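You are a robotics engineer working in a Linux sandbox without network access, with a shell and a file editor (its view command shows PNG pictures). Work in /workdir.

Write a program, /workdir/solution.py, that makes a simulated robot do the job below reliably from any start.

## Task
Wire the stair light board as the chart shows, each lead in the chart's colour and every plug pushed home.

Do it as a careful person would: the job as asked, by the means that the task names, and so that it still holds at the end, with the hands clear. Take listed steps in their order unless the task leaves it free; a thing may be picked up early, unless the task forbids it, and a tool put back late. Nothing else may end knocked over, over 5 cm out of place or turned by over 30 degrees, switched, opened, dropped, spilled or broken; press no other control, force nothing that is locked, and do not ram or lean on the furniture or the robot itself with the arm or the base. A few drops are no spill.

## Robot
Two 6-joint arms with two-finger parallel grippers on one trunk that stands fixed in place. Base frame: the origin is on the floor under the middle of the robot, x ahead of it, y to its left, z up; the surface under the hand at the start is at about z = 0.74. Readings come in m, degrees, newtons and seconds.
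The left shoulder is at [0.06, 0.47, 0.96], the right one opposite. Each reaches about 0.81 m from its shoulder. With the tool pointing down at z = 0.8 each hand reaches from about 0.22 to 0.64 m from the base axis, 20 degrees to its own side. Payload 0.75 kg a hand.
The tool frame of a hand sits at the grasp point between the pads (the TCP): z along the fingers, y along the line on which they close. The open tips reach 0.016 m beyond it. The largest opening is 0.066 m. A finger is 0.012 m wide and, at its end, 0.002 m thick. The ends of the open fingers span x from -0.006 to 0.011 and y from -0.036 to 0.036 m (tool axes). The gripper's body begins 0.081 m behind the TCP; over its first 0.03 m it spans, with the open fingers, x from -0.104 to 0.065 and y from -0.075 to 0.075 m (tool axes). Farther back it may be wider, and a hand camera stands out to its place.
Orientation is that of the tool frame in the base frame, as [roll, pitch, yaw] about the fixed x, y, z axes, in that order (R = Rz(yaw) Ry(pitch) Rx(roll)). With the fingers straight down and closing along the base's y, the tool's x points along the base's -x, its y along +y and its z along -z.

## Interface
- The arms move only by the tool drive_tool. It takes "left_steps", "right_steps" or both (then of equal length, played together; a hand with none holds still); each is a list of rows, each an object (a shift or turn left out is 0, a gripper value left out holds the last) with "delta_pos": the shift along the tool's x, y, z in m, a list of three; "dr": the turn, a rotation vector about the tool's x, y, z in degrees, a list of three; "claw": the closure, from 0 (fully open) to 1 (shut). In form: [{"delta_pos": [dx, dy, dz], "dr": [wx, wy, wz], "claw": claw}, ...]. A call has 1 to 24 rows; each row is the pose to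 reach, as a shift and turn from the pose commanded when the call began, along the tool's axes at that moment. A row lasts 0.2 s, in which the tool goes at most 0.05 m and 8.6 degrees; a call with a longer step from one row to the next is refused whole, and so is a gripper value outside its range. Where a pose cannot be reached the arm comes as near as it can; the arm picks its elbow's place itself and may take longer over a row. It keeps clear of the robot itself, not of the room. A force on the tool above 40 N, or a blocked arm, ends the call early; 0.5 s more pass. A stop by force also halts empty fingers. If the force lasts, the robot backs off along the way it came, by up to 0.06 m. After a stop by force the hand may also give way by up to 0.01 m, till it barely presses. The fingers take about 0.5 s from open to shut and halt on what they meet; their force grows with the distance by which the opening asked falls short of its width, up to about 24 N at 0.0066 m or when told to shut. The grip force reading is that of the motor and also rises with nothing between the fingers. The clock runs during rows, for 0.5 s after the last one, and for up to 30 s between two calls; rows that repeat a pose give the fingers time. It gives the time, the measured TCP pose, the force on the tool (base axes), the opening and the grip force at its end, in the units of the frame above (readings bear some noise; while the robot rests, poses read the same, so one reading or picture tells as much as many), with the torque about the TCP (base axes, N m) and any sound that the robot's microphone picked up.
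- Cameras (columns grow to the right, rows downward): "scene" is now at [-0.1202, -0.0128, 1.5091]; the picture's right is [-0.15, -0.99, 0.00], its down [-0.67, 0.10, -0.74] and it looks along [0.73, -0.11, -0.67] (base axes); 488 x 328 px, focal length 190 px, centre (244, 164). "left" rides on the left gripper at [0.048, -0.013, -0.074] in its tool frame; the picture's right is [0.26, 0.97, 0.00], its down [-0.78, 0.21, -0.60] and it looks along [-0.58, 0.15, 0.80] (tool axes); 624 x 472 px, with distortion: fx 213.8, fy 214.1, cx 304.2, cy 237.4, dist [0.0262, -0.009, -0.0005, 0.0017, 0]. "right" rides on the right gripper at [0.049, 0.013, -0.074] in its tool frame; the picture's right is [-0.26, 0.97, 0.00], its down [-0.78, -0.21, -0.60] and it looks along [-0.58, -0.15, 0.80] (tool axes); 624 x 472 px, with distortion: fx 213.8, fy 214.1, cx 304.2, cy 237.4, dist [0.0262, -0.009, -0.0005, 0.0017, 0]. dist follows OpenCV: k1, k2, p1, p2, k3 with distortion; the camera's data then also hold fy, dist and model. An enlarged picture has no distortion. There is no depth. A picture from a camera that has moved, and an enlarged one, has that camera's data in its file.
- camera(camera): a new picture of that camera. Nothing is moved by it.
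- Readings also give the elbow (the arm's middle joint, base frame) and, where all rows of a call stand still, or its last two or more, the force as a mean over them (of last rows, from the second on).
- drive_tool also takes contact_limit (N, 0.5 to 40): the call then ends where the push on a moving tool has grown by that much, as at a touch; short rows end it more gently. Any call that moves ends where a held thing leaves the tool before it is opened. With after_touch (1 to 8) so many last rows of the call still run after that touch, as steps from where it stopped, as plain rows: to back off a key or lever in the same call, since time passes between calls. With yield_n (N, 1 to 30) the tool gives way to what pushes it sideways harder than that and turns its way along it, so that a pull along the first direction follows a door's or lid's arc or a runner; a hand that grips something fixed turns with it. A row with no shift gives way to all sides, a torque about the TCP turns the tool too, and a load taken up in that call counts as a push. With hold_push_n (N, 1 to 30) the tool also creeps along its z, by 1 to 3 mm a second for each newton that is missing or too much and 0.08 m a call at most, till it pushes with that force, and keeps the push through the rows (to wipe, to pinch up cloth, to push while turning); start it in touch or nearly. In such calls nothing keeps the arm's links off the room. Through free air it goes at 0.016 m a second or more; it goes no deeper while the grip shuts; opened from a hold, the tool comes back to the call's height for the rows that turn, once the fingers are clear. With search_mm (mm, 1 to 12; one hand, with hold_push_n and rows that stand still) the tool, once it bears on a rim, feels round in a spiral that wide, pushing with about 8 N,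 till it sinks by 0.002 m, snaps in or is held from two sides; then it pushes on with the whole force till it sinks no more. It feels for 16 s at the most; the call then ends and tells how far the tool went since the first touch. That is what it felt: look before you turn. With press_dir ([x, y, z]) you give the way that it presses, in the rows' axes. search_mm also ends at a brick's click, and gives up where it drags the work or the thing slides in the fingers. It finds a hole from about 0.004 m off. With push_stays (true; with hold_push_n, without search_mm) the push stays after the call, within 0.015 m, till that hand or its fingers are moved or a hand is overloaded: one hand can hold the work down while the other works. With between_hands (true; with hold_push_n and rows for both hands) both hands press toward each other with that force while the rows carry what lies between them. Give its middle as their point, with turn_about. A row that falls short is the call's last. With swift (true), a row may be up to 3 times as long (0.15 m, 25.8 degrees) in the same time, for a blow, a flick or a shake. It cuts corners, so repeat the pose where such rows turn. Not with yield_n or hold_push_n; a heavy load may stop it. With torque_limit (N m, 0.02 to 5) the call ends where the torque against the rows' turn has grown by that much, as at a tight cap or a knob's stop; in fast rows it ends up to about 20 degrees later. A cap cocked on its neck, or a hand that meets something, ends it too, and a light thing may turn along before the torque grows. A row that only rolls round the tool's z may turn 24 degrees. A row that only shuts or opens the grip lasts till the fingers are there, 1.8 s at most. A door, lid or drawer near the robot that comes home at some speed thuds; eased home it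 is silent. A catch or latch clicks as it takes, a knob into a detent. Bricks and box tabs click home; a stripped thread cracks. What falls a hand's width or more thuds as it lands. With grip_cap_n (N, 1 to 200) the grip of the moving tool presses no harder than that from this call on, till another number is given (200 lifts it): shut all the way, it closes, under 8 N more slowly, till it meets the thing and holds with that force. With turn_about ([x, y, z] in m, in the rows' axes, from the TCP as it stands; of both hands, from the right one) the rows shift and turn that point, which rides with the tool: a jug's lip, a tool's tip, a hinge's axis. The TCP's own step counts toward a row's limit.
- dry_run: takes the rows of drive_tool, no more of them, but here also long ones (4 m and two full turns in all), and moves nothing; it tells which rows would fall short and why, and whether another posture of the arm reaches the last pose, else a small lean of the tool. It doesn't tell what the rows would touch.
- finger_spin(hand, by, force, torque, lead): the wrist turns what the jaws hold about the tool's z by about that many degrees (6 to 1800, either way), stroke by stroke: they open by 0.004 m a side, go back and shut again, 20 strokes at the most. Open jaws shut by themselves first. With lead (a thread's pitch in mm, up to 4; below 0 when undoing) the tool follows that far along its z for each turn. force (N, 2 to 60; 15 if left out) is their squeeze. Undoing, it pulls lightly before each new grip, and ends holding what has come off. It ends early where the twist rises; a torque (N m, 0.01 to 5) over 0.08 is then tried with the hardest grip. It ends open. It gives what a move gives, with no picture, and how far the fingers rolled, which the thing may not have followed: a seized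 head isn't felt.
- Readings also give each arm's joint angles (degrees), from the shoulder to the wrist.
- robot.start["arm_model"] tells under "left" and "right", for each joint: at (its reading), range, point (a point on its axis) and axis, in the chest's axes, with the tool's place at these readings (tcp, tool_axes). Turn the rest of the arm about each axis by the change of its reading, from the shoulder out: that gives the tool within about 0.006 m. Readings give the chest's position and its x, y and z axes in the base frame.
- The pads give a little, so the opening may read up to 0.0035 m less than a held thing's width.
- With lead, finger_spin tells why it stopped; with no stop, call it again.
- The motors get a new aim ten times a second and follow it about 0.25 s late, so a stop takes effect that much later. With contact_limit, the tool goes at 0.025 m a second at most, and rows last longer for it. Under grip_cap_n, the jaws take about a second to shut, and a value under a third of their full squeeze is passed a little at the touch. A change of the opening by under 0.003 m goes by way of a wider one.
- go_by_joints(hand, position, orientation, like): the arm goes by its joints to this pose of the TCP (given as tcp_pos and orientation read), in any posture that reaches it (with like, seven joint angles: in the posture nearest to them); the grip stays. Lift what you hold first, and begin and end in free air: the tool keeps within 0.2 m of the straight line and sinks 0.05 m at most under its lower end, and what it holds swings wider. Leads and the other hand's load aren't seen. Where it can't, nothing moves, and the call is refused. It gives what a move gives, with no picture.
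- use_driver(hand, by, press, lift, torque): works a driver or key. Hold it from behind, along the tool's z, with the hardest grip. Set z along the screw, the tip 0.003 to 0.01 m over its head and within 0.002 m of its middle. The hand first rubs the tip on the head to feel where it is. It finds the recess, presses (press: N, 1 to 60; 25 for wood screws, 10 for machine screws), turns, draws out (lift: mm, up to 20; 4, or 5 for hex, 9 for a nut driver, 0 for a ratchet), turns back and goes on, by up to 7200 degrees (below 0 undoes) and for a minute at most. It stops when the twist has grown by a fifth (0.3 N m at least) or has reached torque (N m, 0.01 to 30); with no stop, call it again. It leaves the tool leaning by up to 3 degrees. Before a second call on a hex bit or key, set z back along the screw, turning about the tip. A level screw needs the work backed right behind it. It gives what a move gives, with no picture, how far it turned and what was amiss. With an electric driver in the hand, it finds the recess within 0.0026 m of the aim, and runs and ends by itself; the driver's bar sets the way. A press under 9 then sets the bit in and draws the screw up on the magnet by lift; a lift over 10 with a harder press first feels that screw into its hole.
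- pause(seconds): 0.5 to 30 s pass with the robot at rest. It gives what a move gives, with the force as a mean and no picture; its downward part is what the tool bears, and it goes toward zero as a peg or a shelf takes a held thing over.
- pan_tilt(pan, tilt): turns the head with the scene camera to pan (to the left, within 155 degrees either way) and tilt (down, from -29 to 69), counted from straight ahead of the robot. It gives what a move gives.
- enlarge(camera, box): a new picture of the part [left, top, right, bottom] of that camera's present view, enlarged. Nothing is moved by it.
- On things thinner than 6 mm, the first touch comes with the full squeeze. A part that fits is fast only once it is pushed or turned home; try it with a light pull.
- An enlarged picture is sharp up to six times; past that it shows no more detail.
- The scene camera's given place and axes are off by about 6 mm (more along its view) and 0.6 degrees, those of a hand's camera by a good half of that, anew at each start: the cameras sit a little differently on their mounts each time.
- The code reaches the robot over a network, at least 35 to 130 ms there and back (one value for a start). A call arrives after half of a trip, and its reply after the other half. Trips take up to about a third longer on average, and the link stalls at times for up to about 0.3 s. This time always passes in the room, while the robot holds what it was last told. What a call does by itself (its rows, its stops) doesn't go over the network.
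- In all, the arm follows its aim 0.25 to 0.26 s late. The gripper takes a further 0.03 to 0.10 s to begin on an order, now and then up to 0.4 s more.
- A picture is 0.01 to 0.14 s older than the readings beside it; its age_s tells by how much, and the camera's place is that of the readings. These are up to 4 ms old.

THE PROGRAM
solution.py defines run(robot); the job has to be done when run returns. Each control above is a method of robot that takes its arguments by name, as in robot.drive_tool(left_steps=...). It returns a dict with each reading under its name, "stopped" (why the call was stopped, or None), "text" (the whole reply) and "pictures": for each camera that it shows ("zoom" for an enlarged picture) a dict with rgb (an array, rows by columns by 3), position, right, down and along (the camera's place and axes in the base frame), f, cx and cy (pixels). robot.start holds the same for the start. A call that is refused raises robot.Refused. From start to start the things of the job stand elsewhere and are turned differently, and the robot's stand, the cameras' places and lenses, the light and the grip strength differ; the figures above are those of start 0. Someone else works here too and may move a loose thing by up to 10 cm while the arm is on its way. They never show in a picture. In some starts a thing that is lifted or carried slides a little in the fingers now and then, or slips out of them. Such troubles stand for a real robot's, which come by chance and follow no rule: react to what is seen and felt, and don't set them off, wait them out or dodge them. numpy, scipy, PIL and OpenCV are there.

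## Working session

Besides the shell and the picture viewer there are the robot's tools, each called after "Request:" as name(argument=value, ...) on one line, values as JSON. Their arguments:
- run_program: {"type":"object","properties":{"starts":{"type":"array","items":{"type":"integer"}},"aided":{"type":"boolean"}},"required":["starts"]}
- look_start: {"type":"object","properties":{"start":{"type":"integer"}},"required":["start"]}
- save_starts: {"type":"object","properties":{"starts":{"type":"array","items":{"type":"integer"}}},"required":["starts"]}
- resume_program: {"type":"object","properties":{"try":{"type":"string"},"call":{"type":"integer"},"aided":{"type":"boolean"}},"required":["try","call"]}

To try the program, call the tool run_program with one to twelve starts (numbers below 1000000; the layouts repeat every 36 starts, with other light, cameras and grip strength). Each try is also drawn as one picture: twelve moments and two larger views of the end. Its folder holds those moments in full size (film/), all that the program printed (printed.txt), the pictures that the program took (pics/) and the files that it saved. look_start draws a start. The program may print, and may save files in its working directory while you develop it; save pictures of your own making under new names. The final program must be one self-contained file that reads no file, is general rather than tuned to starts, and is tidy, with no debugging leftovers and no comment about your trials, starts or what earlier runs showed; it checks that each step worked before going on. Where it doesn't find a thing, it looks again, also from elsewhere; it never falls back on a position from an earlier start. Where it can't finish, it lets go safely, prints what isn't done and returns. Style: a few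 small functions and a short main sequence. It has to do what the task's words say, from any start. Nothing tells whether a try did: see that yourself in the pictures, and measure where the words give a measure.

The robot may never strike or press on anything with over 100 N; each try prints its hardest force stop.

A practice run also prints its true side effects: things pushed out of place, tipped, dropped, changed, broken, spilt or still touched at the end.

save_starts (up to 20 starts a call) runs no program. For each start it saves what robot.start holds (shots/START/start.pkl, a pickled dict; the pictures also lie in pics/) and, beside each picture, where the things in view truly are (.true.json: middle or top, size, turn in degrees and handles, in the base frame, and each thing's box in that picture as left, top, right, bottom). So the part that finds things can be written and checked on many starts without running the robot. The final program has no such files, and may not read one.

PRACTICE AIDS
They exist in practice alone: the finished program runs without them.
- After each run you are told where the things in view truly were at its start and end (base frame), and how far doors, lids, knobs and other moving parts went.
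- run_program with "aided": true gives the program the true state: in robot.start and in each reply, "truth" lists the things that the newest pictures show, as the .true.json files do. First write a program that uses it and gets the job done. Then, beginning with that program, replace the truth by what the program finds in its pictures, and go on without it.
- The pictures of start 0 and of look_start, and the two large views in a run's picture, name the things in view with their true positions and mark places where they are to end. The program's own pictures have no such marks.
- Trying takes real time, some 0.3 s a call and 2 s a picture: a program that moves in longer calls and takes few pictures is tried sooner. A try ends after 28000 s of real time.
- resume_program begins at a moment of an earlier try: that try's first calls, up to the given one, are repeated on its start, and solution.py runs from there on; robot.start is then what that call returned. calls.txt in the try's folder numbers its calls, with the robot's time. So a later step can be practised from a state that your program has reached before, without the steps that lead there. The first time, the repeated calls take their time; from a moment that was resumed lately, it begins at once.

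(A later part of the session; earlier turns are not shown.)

```bash
cd /workdir; cat src/c_arm.py src/d_scene.py
```

```text
# ---------------------------------------------------------------- the arms

class Rig:
    """The robot with its latest readings."""

    def __init__(self, robot):
        self.robot, self.readings = robot, dict(robot.start)
        self.lenses = dict(robot.start['pictures'])
        self.arms = {hand: Arm(self, hand) for hand in HANDS}
        self.scene_mount = np.eye(4)
        self.snapped = False

    def call(self, name, **arguments):
        try:
            reply = getattr(self.robot, name)(**arguments)
        except self.robot.Refused as refusal:
            raise Trouble(f'{name} was refused: {refusal}') from None
        self.readings.update(reply)
        self.snapped |= 'snap' in str(reply.get('heard'))
        return reply

    def enlarge(self, camera, pose, points, margin):
        """An enlarged picture round some points, for a camera that is about at this pose."""
        lens = self.lenses[camera]
        size = np.array(lens['rgb'].shape[1::-1])
        local = apply(inv(pose), np.atleast_2d(points))
        depth = np.maximum(local[:, 2:], 0.03)
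        pixels = lens['f'] * local[:, :2] / depth + [lens['cx'], lens['cy']]
        low, high = (pixels - lens['f'] * margin / depth).min(0), (pixels + lens['f'] * margin / depth).max(0)
        low, high = np.clip(low, 0, size), np.clip(high, 0, size)
        half = size / 2 * np.clip(((high - low) / size).max(), 1 / 6, 1)
        middle = np.clip((low + high) / 2, half, size - half)
        box = np.round(np.r_[middle - half, middle + half]).astype(int).tolist()
        return self.call('enlarge', camera=camera, box=box)['pictures']['zoom']

    def overview(self, points, margin):
        picture = self.enlarge('scene', camera_pose(self.lenses['scene']) @ self.scene_mount, points, margin)
        return View(picture, camera_pose(picture) @ self.scene_mount)


class Arm:
    """One arm. Poses are true ones: the readings put right by the joint offsets and the camera's seat."""

    # How far a joint stays above its command, from weight and friction, while its angle rises or falls.
    LAG_RISING = np.radians([-0.1, 0.55, 0, 0, 0, 0])
    LAG_FALLING = np.radians([0.1, 1.8, 0.5, 0, 0, 0])

    def __init__(self, rig, hand):
        self.rig, self.hand = rig, hand
        self.offsets, self.mount = np.zeros(6), np.eye(4)
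        self.camera = inv(self.read_pose()) @ camera_pose(rig.lenses[hand])
        self.command = self.read_joints()
        self.held = None

    def reading(self, name):
        return self.rig.readings[f'{self.hand}_{name}']

    def read_pose(self):
        return frame(self.reading('tcp_pos'),
                     Rotation.from_euler('xyz', self.reading('orientation'), degrees=True).as_matrix())

    def read_joints(self):
        return np.radians(np.delete(self.reading('joint angles'), 2))

    def joints(self):
        return self.read_joints() + self.offsets

    def correction(self, q, offsets):
        return forward(self.hand, q + offsets) @ inv(forward(self.hand, q))

    def pose(self):
        return self.correction(self.read_joints(), self.offsets) @ self.read_pose()

    def look(self, points, margin):
        picture = self.rig.enlarge(self.hand, self.pose() @ self.camera @ self.mount, points, margin)
        return View(picture, self.correction(self.read_joints(), self.offsets) @ camera_pose(picture) @ self.mount)

    def pose_in(self, view):
        return view.pose @ inv(self.camera @ self.mount)

    def swing(self, q):
        """Go through free air by the joints, the way being left to the robot."""
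        self.command = q - self.offsets
        aim = forward(self.hand, self.command)
        self.rig.call('go_by_joints', hand=self.hand, position=aim[:3, 3].tolist(),
                      orientation=Rotation.from_matrix(aim[:3, :3]).as_euler('xyz', degrees=True).tolist(),
                      like=np.insert(np.degrees(self.command), 2, 0).tolist())

    def drive(self, commands, pace):
        """Pass through these joint commands, by at most `pace` metres a row."""
        rows = [self.command]
        for command in commands:
            change = command - rows[-1]
            poses = [forward(self.hand, rows[-1] + part * change) for part in np.linspace(0, 1, 9)]
            steps = [inv(a) @ b for a, b in zip(poses, poses[1:])]
            count = 8 * max(max(norm(s[:3, 3]) / pace, norm(turn_of(s[:3, :3])) / 0.13) for s in steps)
            rows += list(np.linspace(rows[-1], command, int(count) + 2)[1:])
        for first in range(1, len(rows), 24):
            start = inv(forward(self.hand, self.command))
            steps = [start @ forward(self.hand, row) for row in rows[first:first + 24]]
            reply = self.rig.call('drive_tool', **{f'{self.hand}_steps': [
                {'delta_pos': s[:3, 3].tolist(), 'dr': np.degrees(turn_of(s[:3, :3])).tolist()} for s in steps]})
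            self.command = rows[first + len(steps) - 1]
            if reply['stopped'] or 'out of reach' in reply['text']:
                self.command = self.read_joints()
                raise Trouble(reply['stopped'] or f'the {self.hand} hand fell short of its aim')

    def travel(self, path, pace=0.035):
        """Pass through these joint angles, the joints' lag allowed for."""
        rising = np.diff([self.joints(), *path], axis=0) > 0
        self.drive(np.array(path) - self.offsets - np.where(rising, self.LAG_RISING, self.LAG_FALLING), pace)

    def steer(self, axes, point, place, touching=False):
        """One correcting step for a point of the tool. In touch, what was missing adds up to a push."""
        change = joint_step(self.hand, self.joints(), self.pose(), axes, point, place)
        lag = self.read_joints() - self.command
        slack = np.where(change > 0, np.maximum(lag - self.LAG_RISING, 0), np.minimum(lag - self.LAG_FALLING, 0))
        taken_up = [0, change[1] > 0, 0, 0, 0, 0] if touching else [1, 1, 1, 0, 0, 0]
        self.drive([self.command + change + slack * taken_up * (np.abs(change) > 0.0008)], 0.012)

    def settle(self, axes, point, place, across, upward):
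        """Steer till the point is within these distances of its place; tells how far off it stays."""
        for _ in range(4):
            if norm((apply(self.pose(), point) - place) / [across, across, upward]) > 1:
                self.steer(axes, point, place)
        return norm(apply(self.pose(), point) - place)

    def relax(self):
        """Take back a push."""
        self.drive([self.read_joints() - (self.LAG_RISING + self.LAG_FALLING) / 2], 0.02)

    def grip(self, width, force=200):
        self.rig.call('drive_tool', **{f'{self.hand}_steps': [{'claw': 1 - width / 0.066}]}, grip_cap_n=force)


def hand_pose(position, azimuth, lean):
    """The hand leaning so that its fingers point toward the azimuth, the camera on the underside.

    With a lean below zero they point the other way and the camera is on top.
    """
    return frame(position, about(2, azimuth) @ about(1, np.pi - lean))


def shoulder(hand):
    return apply(MIRROR[hand], SHOULDER)


def bearing(hand, point):
    return azimuth_of(point - shoulder(hand))


PARKED = inverse('right', hand_pose([0.28, -0.6, 1.05], 0, 0))


# ---------------------------------------------------------------- calibration

def flat_on_table(plane, view, z):
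    """The level pose at this height that looks, in the picture, like the given one."""
    origin, along = view.on_level(view.project(apply(plane, np.array([[0, 0, 0], [0.1, 0, 0]]))), z)
    return frame(origin, about(2, azimuth_of(along - origin)))


def find_board(rig):
    for tilt in (50, 42, 58):
        rig.call('pan_tilt', pan=0, tilt=tilt)
        rig.lenses['scene'] = rig.call('camera', camera='scene')['pictures']['scene']
        middle = frame([0.45, 0, BOARD_Z], about(2, -np.pi / 2))
        view = rig.overview(middle[:3, 3], 0.24)
        sight = sight_sockets(view, middle, dark_discs, 0.3, range(-40, 41, 3))
        if sight and len(sight[1]) >= 9:
            return flat_on_table(sight[0], view, BOARD_Z)
    raise Trouble('the board was not found')


def survey_poses(arm, board):
    """Poses of many kinds from which the hand's camera sees the board's sockets."""
    middle = board[:3, 3]
    side = 1 if arm.hand == 'left' else -1
    for swing, lean, roll in ((0, 15, 0), (35, 35, 0), (-35, 30, -60), (0, 30, -150), (0, 10, -90),
                              (0, 10, 80), (10, 35, 140), (0, -10, 0)):
        pose = hand_pose([0, 0, 0], bearing(arm.hand, middle) + side * np.radians(swing), np.radians(lean))
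        pose = pose @ nudge([0, 0, 0, 0, 0, side * np.radians(roll)])
        sight = pose[:3, :3] @ unit(np.array([-0.2, 0, 1]))
        eye = middle + sight * 0.19 / sight[2]
        for back in np.arange(0, 0.2, 0.02):
            pose[:3, 3] = eye - pose[:3, :3] @ arm.camera[:3, 3] - back * level(bearing(arm.hand, middle))
            q = inverse(arm.hand, pose)
            if leeway(q) > 3 and abs(q[4]) > 0.3 and pose[0, 3] < middle[0] + 0.06:
                yield q
                break


def calibrate(rig, board):
    """Fit the joint offsets, the cameras' seats and the board's place to pictures of the sockets."""
    shots = []
    for arm in rig.arms.values():
        for q in survey_poses(arm, board):
            arm.swing(q)
            view = arm.look(apply(board, SOCKET_POINTS), 0.03)
            sight = sight_sockets(view, board, dark_discs, 0.06)
            if sight:
                shots.append((arm, arm.read_joints(), view, *sight[1:]))
        arm.swing(PARKED)
    view = rig.overview(apply(board, SOCKET_POINTS), 0.03)
    sight = sight_sockets(view, board, dark_discs, 0.03)
    if not sight or any(sum(shot[0] is arm for shot in shots) < 4 for arm in rig.arms.values()):
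        raise Trouble('too few pictures showed the sockets')
    shots.append((None, None, view, *sight[1:]))
    per_arm = [0.035] * 6 + [0.004] * 3 + [0.006] * 3
    spread = np.array([0.03, 0.03, 0.001, 0.05] + [0.007] * 3 + [0.012] * 3 + per_arm * 2)

    def unpack(x):
        x = x * spread
        return (board @ nudge([*x[:3], 0, 0, x[3]]), nudge(x[4:10]),
                {hand: (part[:6], nudge(part[6:])) for hand, part in zip(HANDS, (x[10:22], x[22:]))})

    def misfit(x):
        place, scene_mount, parts = unpack(x)
        rows = [0.5 * x]
        for arm, q, view, points, pixels in shots:
            pose = (arm.correction(q, parts[arm.hand][0]) @ view.pose @ parts[arm.hand][1] if arm
                    else view.pose @ scene_mount)
            rows.append((view.project(apply(place, points), pose) - pixels).ravel() * (1 if arm else 3))
        return np.concatenate(rows)

    fit = least_squares(misfit, np.zeros(len(spread)), loss='soft_l1')
    board, rig.scene_mount, parts = unpack(fit.x)
    for hand, arm in rig.arms.items():
        arm.offsets, arm.mount = parts[hand]
    note('calibrated', len(shots), np.std(fit.fun[len(spread):]), board[:3, 3], np.degrees(np.arctan2(board[1, 0], board[0, 0])), {h: (np.degrees(a.offsets).round(2), (1000 * a.mount[:3, 3]).round(1)) for h, a in rig.arms.items()})
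    return board

# ---------------------------------------------------------------- the chart

COLOURS = ('red', 'yellow', 'blue')
CHART_CORNERS = np.array([[-0.203, -0.137, 0], [0.203, -0.137, 0], [0.203, 0.157, 0], [-0.203, 0.157, 0]])


class Wire(NamedTuple):
    colour: str
    ends: tuple


def trace_wires(view, chart):
    """The coloured lines of the chart, each with the sockets that it joins."""
    step = 0.0007
    flat, places = view.flatten(chart, BOARD_HALF, step)
    hues = np.argmax([colour_strength(flat, c) / np.sqrt(2 if c == 'blue' else 1.5) for c in COLOURS], axis=0)
    columns, rows = np.round((SOCKET_POINTS - places[0, 0])[:, :2] / step).astype(int).T
    wires = []
    for number, colour in enumerate(COLOURS):
        drawn = cv2.morphologyEx(vivid(flat) * (hues == number), cv2.MORPH_CLOSE, disc(0.006 / step))
        lines = cv2.connectedComponents(drawn)[1][rows, columns]
        wires += [Wire(colour, tuple(name for name, line in zip(SOCKETS, lines) if line == label))
                  for label in set(lines) - {0}]
    return wires


def read_chart(rig, board):
    """The wires to be laid, the hindmost first, and the corners of the chart's sheet."""
    for behind, margin in itertools.product((0.3, 0.36, 0.24), (0.26, 0.36)):
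        middle = np.array([board[0, 3] + behind, board[1, 3], 0.88])
        view = rig.overview(middle, margin)
        for yaw in np.radians([-90, -80, -100, -70, -110]):
            sight = sight_sockets(view, frame(middle, about(2, yaw) @ about(0, 1.12)), coloured_dots, 0.22)
            wires = trace_wires(view, sight[0]) if sight else []
            if len(wires) == len(SOCKETS) // 2 and all(len(wire.ends) == 2 for wire in wires):
                eye = view.pose[:3, 3]
                rays = apply(sight[0], CHART_CORNERS) - eye
                wires.sort(key=lambda wire: -max(SOCKETS[end][1] for end in wire.ends))
                return wires, eye + rays * (TABLE_Z - eye[2]) / rays[:2, 2].mean()
    raise Trouble('the chart could not be read')


# ---------------------------------------------------------------- the table

# What stands on the board: middle, half size and height, with room to spare over the switches.
SWITCHES = [((-0.13, 0.072), (0.027, 0.024), 0.024), ((0.13, 0.072), (0.027, 0.024), 0.024)]
FUSE, LAMP = ((-0.142, -0.09), (0.023, 0.011), 0.012), ((0.146, -0.088), (0.019, 0.019), 0.018)
STAND_EDGE, STAND_Z = 0.19, 0.835
CELL, MAP_CORNER, MAP_CELLS = 0.002, np.array([-0.1, -0.9]), np.array([600, 900])


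def box_corners(middle, half, height):
    return np.array(list(itertools.product(*[(m - h, m + h) for m, h in zip(middle, half)], (0, height))))


def cells(points):
    return np.clip(np.round((points[..., :2] - MAP_CORNER) / CELL).astype(np.int32), 0, MAP_CELLS - 1)


def height_map(solids):
    """The heights over the table of solids, each given by its points, a margin and its top."""
    heights = np.full(MAP_CELLS, TABLE_Z, np.float32)
    for points, margin, top in sorted(solids, key=lambda solid: solid[2]):
        hull = cv2.convexHull(np.ascontiguousarray(cells(np.array(points))[:, ::-1]))
        cv2.fillConvexPoly(heights, hull, float(top))
        cv2.polylines(heights, [hull], True, float(top), max(1, round(2 * margin / CELL)))
    return heights


def height_at(heights, points):
    return heights[tuple(np.moveaxis(cells(points), -1, 0))]


class Scene:
    """What is known of the table: the board, the chart, the plugs in their sockets and the loose ones."""

    def __init__(self, board, wires, chart):
        self.board, self.wires, self.chart = board, wires, chart
        self.standing, self.home, self.loose = {}, set(), []
        self.landing, self.trying, self.setbacks, self.failures = {}, (None, None), [], 0

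    def socket(self, name):
        return apply(self.board, SOCKETS[name])

    def seated(self, name):
        return Plug(self.socket(name) + BODY / 2 * UP, -UP)

    def floor(self, point):
        on_board = np.all(np.abs(apply(inv(self.board), point)[:2]) < BOARD_HALF)
        return self.board[2, 3] if on_board else TABLE_Z

    def obstacles(self, taken, also=()):
        """Two height maps: of what the hand must not touch, and of what it had better keep away from.

        The plug that is taken is left out; the sockets named besides count as filled.
        """
        face = self.board[2, 3]
        hard = [(apply(self.board, box_corners((0, 0), BOARD_HALF, 0)), 0.003, face),
                (box_corners((STAND_EDGE - 0.2, 0), (0.2, 1), 0), 0.005, STAND_Z)]
        hard += [(apply(self.board, box_corners(*part)), 0.003, face + part[2]) for part in (*SWITCHES, FUSE, LAMP)]
        hard += [(edge, 0.025, edge[0][2] + 0.06) for edge in np.linspace(self.chart[:2], self.chart[:1:-1], 8)]
        filled = {name for name in (*self.standing, *also) if norm(self.seated(name).middle - taken.middle) > 0.011}
        hard += [([self.socket(name)] * 2, RADIUS + 0.004, face + 0.045) for name in filled]
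        soft = [(points, margin + 0.008, top + 0.008 * (top > face)) for points, margin, top in hard]
        soft += [([self.socket(name)] * 2, 0.018, face + 0.085) for name in filled]
        for wire in self.wires:
            ends = [self.socket(end) for end in wire.ends if end in filled]
            if len(ends) == 2:
                soft.append((ends, 0.01, face + 0.1))
            elif ends and not stands(taken):
                soft += [([ends[0], ends[0] + part * (taken.middle - ends[0])], 0.008, face + height)
                         for part, height in ((0.35, 0.085), (0.5, 0.06), (0.65, 0.035))]
        lying = [([plug.middle - 0.018 * plug.way, plug.middle + 0.012 * plug.way], RADIUS, plug.middle[2] + RADIUS)
                 for _, plug in self.loose if norm(plug.middle - taken.middle) > 0.011]
        return height_map(hard + lying), height_map(soft + lying)

    def lookalikes(self):
        """Coloured things that are no loose plugs, each by the points round it."""
        return ([self.chart] + [apply(self.board, box_corners(*part)) for part in (FUSE, LAMP)]
                + [self.socket(name) + box_corners((0, 0), (0.007, 0.007), 0.034) for name in self.standing])


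def loose_plugs(view, scene, colour):
    """The plugs of a colour that lie in this picture: the thick parts of what has that colour."""
    mask = colour_mask(cv2.resize(view.rgb, None, fx=2, fy=2, interpolation=cv2.INTER_LINEAR), colour)
    for points in scene.lookalikes():
        if apply(inv(view.pose), points)[:, 2].min() > 0.02:
            cv2.fillConvexPoly(mask, cv2.convexHull(np.round(2 * view.project(points)).astype(np.int32)), 0)
    mask = cv2.morphologyEx(mask, cv2.MORPH_CLOSE, disc(3))
    pixels = np.argwhere(mask)[:, ::-1]
    sizes = apply(inv(view.pose), view.on_level(pixels / 2 - 0.25, (TABLE_Z + BOARD_Z) / 2))[:, 2] / view.f / 2
    thick = np.zeros_like(mask)
    thick[mask > 0] = cv2.distanceTransform(mask, cv2.DIST_L2, 5)[mask > 0] * sizes > 0.0042
    count, labels = cv2.connectedComponents(thick)
    plugs = []
    for label in range(1, count):
        pixels = np.argwhere(labels == label)[:, ::-1] / 2 - 0.25
        floor = scene.floor(view.on_level(pixels.mean(axis=0), scene.board[2, 3] + RADIUS))
        points = view.on_level(pixels, floor + RADIUS)
        middle = points.mean(axis=0)
        way = np.linalg.eigh((points - middle).T @ (points - middle))[1][:, 2]
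        ends = view.project(middle + np.array([-1, 1])[:, None, None] * np.linspace(0.019, 0.03, 12)[:, None] * way)
        if 0.012 < np.ptp(points @ way) < 0.04 and view.shows(ends).all():
            behind, before = view.sample(2 * ends + 0.5, mask).mean(axis=1)
            plugs.append(Plug(middle, way if behind >= before else -way))
    return plugs


def shows_plug(view, scene, socket, colour):
    body = view.project(scene.socket(socket) + np.outer(np.linspace(0.006, 0.028, 12), UP))
    return colour_mask(view.sample(body[None]), colour).mean() > 0.5


def survey(rig, scene):
    """Look the table over: has the board moved, do the plugs still stand, and where do loose ones lie?"""
    views = [rig.overview(box_corners((0.5, y), (0.27, 0.27), 0) + TABLE_Z * UP, 0.01)
             for y in scene.board[1, 3] + np.array([0, 0.44, -0.44])]
    sight = sight_sockets(views[0], scene.board, dark_discs, 0.13, range(-21, 22, 3))
    if sight and len(sight[1]) >= 0.7 * (len(SOCKETS) - len(scene.standing)):
        seen = flat_on_table(sight[0], views[0], scene.board[2, 3])
        if norm(apply(seen, SOCKET_POINTS) - apply(scene.board, SOCKET_POINTS), axis=1).max() > 0.004:
            note('BOARD MOVED', seen[:3, 3])
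            scene.board = seen
    scene.standing = {socket: colour for socket, colour in scene.standing.items()
                      if shows_plug(views[0], scene, socket, colour)}
    scene.home &= set(scene.standing)
    scene.loose = []
    for view, colour in itertools.product(views, COLOURS):
        scene.loose += [(colour, plug) for plug in loose_plugs(view, scene, colour)
                        if all(c != colour or norm(p.middle - plug.middle) > 0.011 for c, p in scene.loose)]
```

```bash
cd /workdir; cat src/e_plan.py src/g_main.py src/z_dev.py src/x_lim.py
```

```text
# ---------------------------------------------------------------- planning

PAD, GAP = np.array([0.0025, 0, 0.0105]), 0.024
TETHER, LAID = 0.22, 0.115
HOPELESS = 25


def block(x, y, z, step=0.01):
    """Points on the faces of a box."""
    ticks = [np.linspace(low, high, 2 + int((high - low) / step)) for low, high in (x, y, z)]
    points = np.stack(np.meshgrid(*ticks), -1).reshape(-1, 3)
    return points[np.any((points == points.min(axis=0)) | (points == points.max(axis=0)), axis=1)]


# The right hand with some room round it: fingers, rail, the two cameras and the body.
FINGERS = np.array([[x, side * y, 0.016 - t] for t in np.linspace(0, 0.09, 16) for side in (-1, 1)
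                    for x in np.linspace(-0.006 - 0.14 * t, 0.011 + 0.12 * t, 4)
                    for y in (GAP / 2, GAP / 2 + 0.002 + 0.41 * t)])
HAND_POINTS = np.concatenate([
    FINGERS, block((-0.039, 0.039), (-0.079, 0.079), (-0.11, -0.077)),
    block((0.035, 0.07), (-0.007, 0.033), (-0.1, -0.068)), block((-0.116, -0.03), (-0.029, 0.029), (-0.135, -0.09)),
    block((-0.045, 0.045), (-0.045, 0.045), (-0.245, -0.11), 0.02)])


class Grasp(NamedTuple):
    """How a hand takes a plug: the way that the fingers cross it and their angle to its pin."""
    cost: float
    hand: str
    across: np.ndarray
    angle: float
    q: np.ndarray


class Plan(NamedTuple):
    """A plug, how it is picked up, how it is held in its socket, and where the lead's other plug is laid."""
    cost: float
    plug: Plug = None
    pick: Grasp = None
    socket: str = None
    seat: Grasp = None
    trail: np.ndarray = None


def best(plans):
    return min(plans, key=lambda plan: plan.cost, default=Plan(np.inf))


def crowding(hand, pose, obstacles):
    """The cost of the hand's being at this pose among the things on the table."""
    points = apply(pose @ MIRROR[hand], HAND_POINTS) + 0.003 * UP
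    hard, soft = (np.maximum(height_at(heights, points) - points[:, 2], 0) for heights in obstacles)
    return HOPELESS * (hard.max() > 0) + 200 * hard.max() + norm(soft) / 0.05


def grasp_pose(scene, plug, across, angle):
    """The tool's pose on a plug, a little behind its middle, and how far the floor keeps the pads off its axis."""
    across = unit(across - (across @ plug.way) * plug.way)
    z = np.cos(angle) * plug.way + np.sin(angle) * across
    x = np.sin(angle) * plug.way - np.cos(angle) * across
    axes = np.array([x, np.cross(z, x), z]).T
    pose = frame(plug.middle - 0.005 * plug.way - axes @ PAD, axes)
    floor = min(scene.floor(plug.middle), plug.middle[2] - RADIUS)
    lift = max(0, floor + 0.0005 - apply(pose, FINGERS)[:, 2].min()) / max(0.5, -across[2])
    return shifted(pose, -lift * across), lift


def grasps(scene, hand, plug, obstacles, choices):
    """Those of the choices, each a cost, a way across and an angle, that the hand can take."""
    found = []
    for cost, across, angle in choices:
        pose, lift = grasp_pose(scene, plug, across, angle)
        q = inverse(hand, pose)
        if leeway(q) > 4 and lift < 0.0055:
            cost += crowding(hand, pose, obstacles) + (lift / 0.005) ** 2 + (8 / leeway(q)) ** 2
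            cost += sum(2 * np.exp(-norm(q - failed) ** 2 / 0.1) for by, failed in scene.setbacks if by == hand)
            found += [Grasp(cost, hand, across, angle, q)] * bool(cost < HOPELESS)
    return found


def upright_grasps(scene, hand, plug, obstacles):
    """The grasps with which a hand can push on a standing plug; best along the arm, where it is stiff."""
    return grasps(scene, hand, plug, obstacles, [
        ((swing / 35) ** 2 + ((angle - 40) / 25) ** 2,
         level(bearing(hand, plug.middle) + np.radians(swing)), np.radians(angle))
        for swing in range(-75, 76, 15) for angle in range(30, 56, 5)])


def picks(scene, hand, plug, obstacles, angles=range(60, 111, 10)):
    """The grasps with which a hand can take a plug that lies, or one that stands in a socket."""
    if stands(plug):
        return upright_grasps(scene, hand, plug, obstacles)
    down = unit(plug.way[2] * plug.way - UP)
    return grasps(scene, hand, plug, obstacles, [
        ((roll / 16) ** 2, turn(np.radians(roll) * plug.way) @ down, np.radians(angle))
        for roll in (0, -8, 8, -16, 16) for angle in angles])


def seats(scene, hand, socket, also=()):
    plug = scene.seated(socket)
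    return upright_grasps(scene, hand, plug, scene.obstacles(plug, also))


def heading(grasp):
    """The azimuth in which the cable leaves the hand, counted on through the turns of the wrist."""
    q = grasp.q
    rough = MIRROR[grasp.hand][1, 1] * (q[0] - q[5] - q[3] * np.cos(q[4]))
    return rough + wrapped(azimuth_of(forward(grasp.hand, q)[:3, 1]) - np.pi / 2 - rough)


def pair_up(scene, plug, picks, socket, seats, anchor=None):
    """The pick and the seat that go best together: with little to tip, and no cable wound round the hand."""
    if not picks or not seats:
        return Plan(np.inf)
    tipping = np.abs(np.subtract.outer([g.angle for g in picks], [g.angle for g in seats]))
    costs = np.add.outer([g.cost for g in picks], [g.cost for g in seats])
    costs += (tipping / np.radians(30)) ** 2 + HOPELESS * (tipping > np.radians(51))
    if anchor:
        before, after = (azimuth_of(scene.socket(anchor) - end) for end in (plug.middle, scene.socket(socket)))
        first, last = (np.array([heading(g) for g in group]) for group in (picks, seats))
        wound = np.subtract.outer(wrapped(before - first) + first + wrapped(after - before), last)
        costs += np.minimum((wound / 2.2) ** 4, 8)
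    i, j = np.unravel_index(costs.argmin(), costs.shape)
    return Plan(costs[i, j], plug, picks[i], socket, seats[j])


def lying_at(scene, point, way):
    return Plug(np.r_[point[:2], scene.floor(point) + RADIUS], way)


def roughness(plug, obstacles, length):
    """The cost of what stands or falls away round a place where a plug is to lie."""
    axes = np.array([plug.way, np.cross(UP, plug.way), UP])
    around = plug.middle + block((-length, length), (-0.025, 0.025), (0, 0), 0.005) @ axes
    steps = np.abs(height_at(obstacles[0], around) - (plug.middle[2] - RADIUS))
    return 15 * np.mean(steps > 0.003) + 4 * (plug.middle[2] < BOARD_Z) + HOPELESS * (plug.middle[0] < STAND_EDGE + 0.07)


def trails(scene, socket, other):
    """The cost of each way in which a lead may trail from its first socket, with what follows from it."""
    second = {hand: seats(scene, hand, other, [socket]) for hand in HANDS}
    options = []
    for way in map(level, np.radians(range(0, 360, 15))):
        plug = lying_at(scene, scene.socket(socket) + LAID * way, way)
        obstacles = scene.obstacles(plug, [socket])
        line = scene.socket(socket) + np.outer(np.linspace(0.02, LAID + 0.07, 40), way)
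        under = height_at(scene.obstacles(scene.seated(socket))[1], line) - scene.board[2, 3]
        cost = roughness(plug, obstacles, 0.05) + 300 * np.mean(np.maximum(under, 0))
        if cost < HOPELESS:
            cost += best(pair_up(scene, plug, picks(scene, hand, plug, obstacles), other, second[hand], socket)
                         for hand in HANDS).cost
        options.append((min(cost, HOPELESS) / 2, way))
    return options


def plan_first(scene, wire, plugs, hands=HANDS):
    """How one of these plugs best goes into one of the wire's sockets, the other plug being laid down handy."""
    plans = []
    for socket, other in itertools.permutations(wire.ends):
        options = trails(scene, socket, other)

        def trail_for(seat):
            return min(((cost + (angle_between(way, seat.across) / 2) ** 6, way) for cost, way in options),
                       key=lambda option: option[0])

        for hand in hands:
            far = 3 * (MIRROR[hand][1, 1] * (SOCKETS[socket][0] + SOCKETS[other][0]) < -0.01)
            choice = [seat._replace(cost=seat.cost + far + trail_for(seat)[0]) for seat in seats(scene, hand, socket)]
            for plug in plugs:
                plan = pair_up(scene, plug, picks(scene, hand, plug, scene.obstacles(plug)), socket, choice)
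                plans += [plan._replace(trail=trail_for(plan.seat)[1])] if plan.seat else []
    return best(plans)


def plan_second(scene, socket, anchor, plug):
    return best(pair_up(scene, plug, picks(scene, hand, plug, scene.obstacles(plug)), socket,
                        seats(scene, hand, socket), anchor) for hand in HANDS)


def plan_any(scene, plugs):
    """The easiest way to get hold of one of these plugs."""
    return best(Plan(grasp.cost, plug, grasp) for plug in plugs for hand in HANDS
                for grasp in picks(scene, hand, plug, scene.obstacles(plug), range(60, 131, 10)))


def plan_rest(scene, arm, centre, angle):
    """Where round a centre a plug held at this angle is best laid down, its cable toward the centre."""
    plans = []
    for distance, way in itertools.product((0.1, 0.13), map(level, np.radians(range(0, 360, 20)))):
        plug = lying_at(scene, centre + distance * way, way)
        obstacles = scene.obstacles(plug)
        cost = roughness(plug, obstacles, 0.04) + 10 * norm(plug.middle - apply(arm.pose(), PAD))
        if cost < HOPELESS:
            cost += min((grasp.cost + ((grasp.angle - 0.9) / 0.5) ** 2
                         for grasp in picks(scene, arm.hand, plug, obstacles)), default=HOPELESS)
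            plans += [Plan(cost + grasp.cost + 0.5 * norm(grasp.q - arm.joints()), plug, grasp)
                      for grasp in picks(scene, arm.hand, plug, obstacles, [angle])]
    return best(plans)

# ---------------------------------------------------------------- the job

def fetch(rig, scene, colour, plugs):
    """Move a plug that lies badly to a better place."""
    plan = plan_any(scene, plugs)
    note('FETCH', told_plan(scene, plan))
    if not plan.pick:
        raise Trouble(f'no {colour} lead is within reach')
    arm = rig.arms[plan.pick.hand]
    pick_up(arm, scene, colour, plan)
    put_down(arm, scene, plan.plug.middle)


def first_plug(rig, scene, wire):
    plugs = [plug for colour, plug in scene.loose if colour == wire.colour]
    plan = plan_first(scene, wire, plugs)
    note('PLAN', told_plan(scene, plan))
    if plan.cost > HOPELESS:
        return fetch(rig, scene, wire.colour, plugs)
    arm = rig.arms[plan.pick.hand]
    pick_up(arm, scene, wire.colour, plan)
    lay_out(arm, scene, plan)
    plug_in(arm, scene, wire.colour, plan)


def lay_again(rig, scene, wire, anchor):
    """Pull a lead's first plug again, to lay its other plug down better."""
    colour = scene.standing.pop(anchor)
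    plan = plan_first(scene, wire, [scene.seated(anchor)])
    scene.standing[anchor] = colour
    note('LAY AGAIN', told_plan(scene, plan))
    if not plan.pick:
        raise Trouble(f'the plug in {anchor} cannot be pulled')
    arm = rig.arms[plan.pick.hand]
    pick_up(arm, scene, colour, plan)
    scene.home.discard(anchor)
    draw_out(arm)
    del scene.standing[anchor]
    lay_out(arm, scene, plan)
    plug_in(arm, scene, colour, plan)


def second_plug(rig, scene, wire, anchor, socket):
    near = [plug for colour, plug in scene.loose
            if colour == wire.colour and norm(plug.middle - scene.socket(anchor)) < TETHER]
    plug = min(near, key=lambda plug: norm(plug.middle - scene.landing[anchor]), default=None)
    note('LANDED', plug and (mm(plug.middle - scene.landing[anchor]), mm(norm(plug.middle - scene.socket(anchor))), np.degrees(angle_between(plug.way, scene.landing[anchor] - scene.socket(anchor))).round()))
    plan = plan_second(scene, socket, anchor, plug) if plug else Plan(np.inf)
    note('PLAN', told_plan(scene, plan))
    if plan.cost > HOPELESS or scene.failures % 4 == 3:
        return lay_again(rig, scene, wire, anchor)
    arm = rig.arms[plan.pick.hand]
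    pick_up(arm, scene, wire.colour, plan, anchor)
    carry_low(arm, scene, plan.seat.q, over_socket(arm, scene, plan))
    plug_in(arm, scene, wire.colour, plan)


def press(rig, scene, socket):
    """Take hold of a plug that stands in its socket and push it home."""
    plan, colour = plan_any(scene, [scene.seated(socket)]), scene.standing[socket]
    note('PRESS', told_plan(scene, plan))
    if not plan.pick:
        raise Trouble(f'the plug in {socket} cannot be reached')
    arm = rig.arms[plan.pick.hand]
    pick_up(arm, scene, colour, plan)
    if not finish(arm, scene, colour, socket, scene.socket(socket)):
        del scene.standing[socket]
        raise Trouble(f'the plug in {socket} did not go home')


def work_on(rig, scene, wire):
    filled = [end for end in wire.ends if end in scene.standing]
    if set(filled) - scene.home:
        press(rig, scene, min(set(filled) - scene.home))
    elif filled:
        second_plug(rig, scene, wire, filled[0], *set(wire.ends) - set(filled))
    else:
        first_plug(rig, scene, wire)


def withdraw(arm, scene, wire):
    """Get the hand empty and out of the way."""
    if arm.held and 0.008 < arm.reading('width'):
        anchors = [scene.socket(end) for end in wire.ends if end in scene.standing]
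        draw_out(arm)
        put_down(arm, scene, anchors[0] if anchors else apply(arm.pose(), PAD))
    elif arm.held:
        let_go(arm)
    if norm(arm.joints() - PARKED) > 0.2:
        arm.travel([raised(arm.hand, arm.joints(), 1.0), PARKED], 0.048)


def run(robot):
    rig = Rig(robot)
    for arm in rig.arms.values():
        arm.swing(PARKED)
    board = calibrate(rig, find_board(rig))
    scene = Scene(board, *read_chart(rig, board))
    wire_board(rig, scene)


def wire_board(rig, scene):
    troubles = 0
    while troubles < MAXTROUBLE and len(scene.home) < MAXPLUGS:
        survey(rig, scene)
        snap(rig, scene)
        unfinished = [wire for wire in scene.wires if not set(wire.ends) <= scene.home]
        if not unfinished:
            break
        try:
            work_on(rig, scene, unfinished[0])
            scene.failures = 0
        except Trouble as trouble:
            troubles += 1
            scene.failures += 1
            scene.setbacks.append(scene.trying)
            note('TROUBLE', trouble)
        for arm in rig.arms.values():
            withdraw(arm, scene, unfinished[0])
    print('home:', len(scene.home))

# ---------------------------------------------------------------- DEV ONLY
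import pickle, time, base64, zlib, traceback
np.set_printoptions(precision=4, suppress=True, linewidth=220)
LOG, NOTES, VIEWS, SNAPS, WALL = [], [], [], {}, []
def note(*a): NOTES.append(f'[{len(LOG)}] ' + ' '.join(map(str, a)))
def mm(v): return np.round(1000 * np.asarray(v), 1)
def told(h): return '%s th %.0f piv %s' % (mm(h.middle), np.degrees(np.arctan2(h.way[0], h.way[2])), mm([(h.middle - PAD) @ h.way, np.cross(h.way, h.middle - PAD)[1]]))
def told_plan(sc, p):
    if not p.pick: return 'NONE'
    s = '%.1f %s %s th%.0f g%.0f (%.1f)' % (p.cost, p.pick.hand, p.plug.middle.round(3), np.degrees(p.pick.angle), np.degrees(np.arccos(min(1, -p.pick.across[2]))), p.pick.cost)
    if p.seat: s += ' -> %s b%.0f sw%.0f (%.1f)' % (p.socket, np.degrees(p.seat.angle), np.degrees(wrapped(azimuth_of(p.seat.across) - bearing(p.seat.hand, sc.socket(p.socket)))), p.seat.cost)
    return s + ('' if p.trail is None else ' L%s' % (apply(inv(sc.board), sc.socket(p.socket) + LAID * p.trail)[:2] * 1000).round())
def truth_gap(rig, plug):
    T = [t for t in rig.readings.get('truth') or [] if 'plug' in t['name']]
    if not T: return ''
    c = plug.middle + 0.0025 * plug.way
    t = min(T, key=lambda t: norm(t['centre'] - c))
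    return 'TRUE d%s z%.3f tilt %s/%.0f' % (mm(c - t['centre']).round(), t['centre'][2], t['tilt'], np.degrees(angle_between(plug.way, -UP)))
_call = Rig.call
def _logged(self, name, **k):
    t = time.time(); r = _call(self, name, **k); WALL.append((t, time.time()))
    LOG.append((name, k, {a: b for a, b in r.items() if a not in ('pictures',)}, {h: a.command.copy() for h, a in getattr(self, 'arms', {}).items()}))
    if r.get('stopped'): note('STOPPED', r['stopped'][:200])
    if r.get('heard'): note('HEARD', r['heard'])
    return r
Rig.call = _logged
_vinit = View.__init__
def _vlog(self, picture, pose):
    _vinit(self, picture, pose); self.n = len(LOG); VIEWS.append(self)
View.__init__ = _vlog
def plain(x):
    if isinstance(x, tuple): return (type(x).__name__, [plain(y) for y in x])
    if isinstance(x, list): return [plain(y) for y in x]
    if isinstance(x, dict): return {k: plain(v) for k, v in x.items()}
    return x
def rich(x):
    if isinstance(x, tuple): return tuple(map(rich, x[1])) if x[0] == 'tuple' else globals()[x[0]](*map(rich, x[1]))
    if isinstance(x, list): return [rich(y) for y in x]
    if isinstance(x, dict): return {k: rich(v) for k, v in x.items()}
    return x
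def snap(rig, scene):
    if isinstance(rig, str): return
    state = dict(mount=rig.scene_mount, lenses={c: {k: (v if k != 'rgb' else v.shape) for k, v in p.items()} for c, p in rig.lenses.items()},
                 arms={h: {k: v for k, v in a.__dict__.items() if k != 'rig'} for h, a in rig.arms.items()}, scene=scene.__dict__)
    SNAPS[len(LOG)] = pickle.dumps(plain(state)); note('snap', len(scene.loose), 'loose', len(scene.standing), 'standing', len(scene.home), 'home', 't', rig.readings['time_s'])
def unsnap(robot, data):
    state = rich(pickle.loads(data))
    rig = Rig.__new__(Rig); rig.robot = robot; rig.readings = dict(robot.start); rig.scene_mount = state['mount']; rig.snapped = False
    rig.lenses = {c: dict(p, rgb=np.zeros(p['rgb'], np.uint8)) for c, p in state['lenses'].items()}
    rig.arms = {}
    for h, d in state['arms'].items():
        a = rig.arms[h] = Arm.__new__(Arm); a.__dict__.update(d); a.rig = rig
    scene = Scene.__new__(Scene); scene.__dict__.update(state['scene'])
    return rig, scene
def dump():
    pickle.dump(WALL, open('wall.pkl', 'wb')); pickle.dump(LOG, open('log.pkl', 'wb')); pickle.dump(SNAPS, open('snaps.pkl', 'wb')); open('notes.txt', 'w').write('\n'.join(NOTES) + '\n')
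    pickle.dump([(v.n, cv2.imencode('.jpg', v.rgb, [cv2.IMWRITE_JPEG_QUALITY, 96, cv2.IMWRITE_JPEG_SAMPLING_FACTOR, cv2.IMWRITE_JPEG_SAMPLING_FACTOR_444])[1], v.pose, v.f, v.centre) for v in VIEWS], open('views.pkl', 'wb'))
_run = run
def run(robot):
    t = time.time()
    try: _run(robot)
    except Exception: note('CRASH', traceback.format_exc()); print(traceback.format_exc()[-400:])
    finally: dump(); print(sum('TROUBLE' in n for n in NOTES), 'troubles', len(LOG), 'calls', round(time.time() - t), 's')
MAXTROUBLE, MAXPLUGS = 3, 2
```

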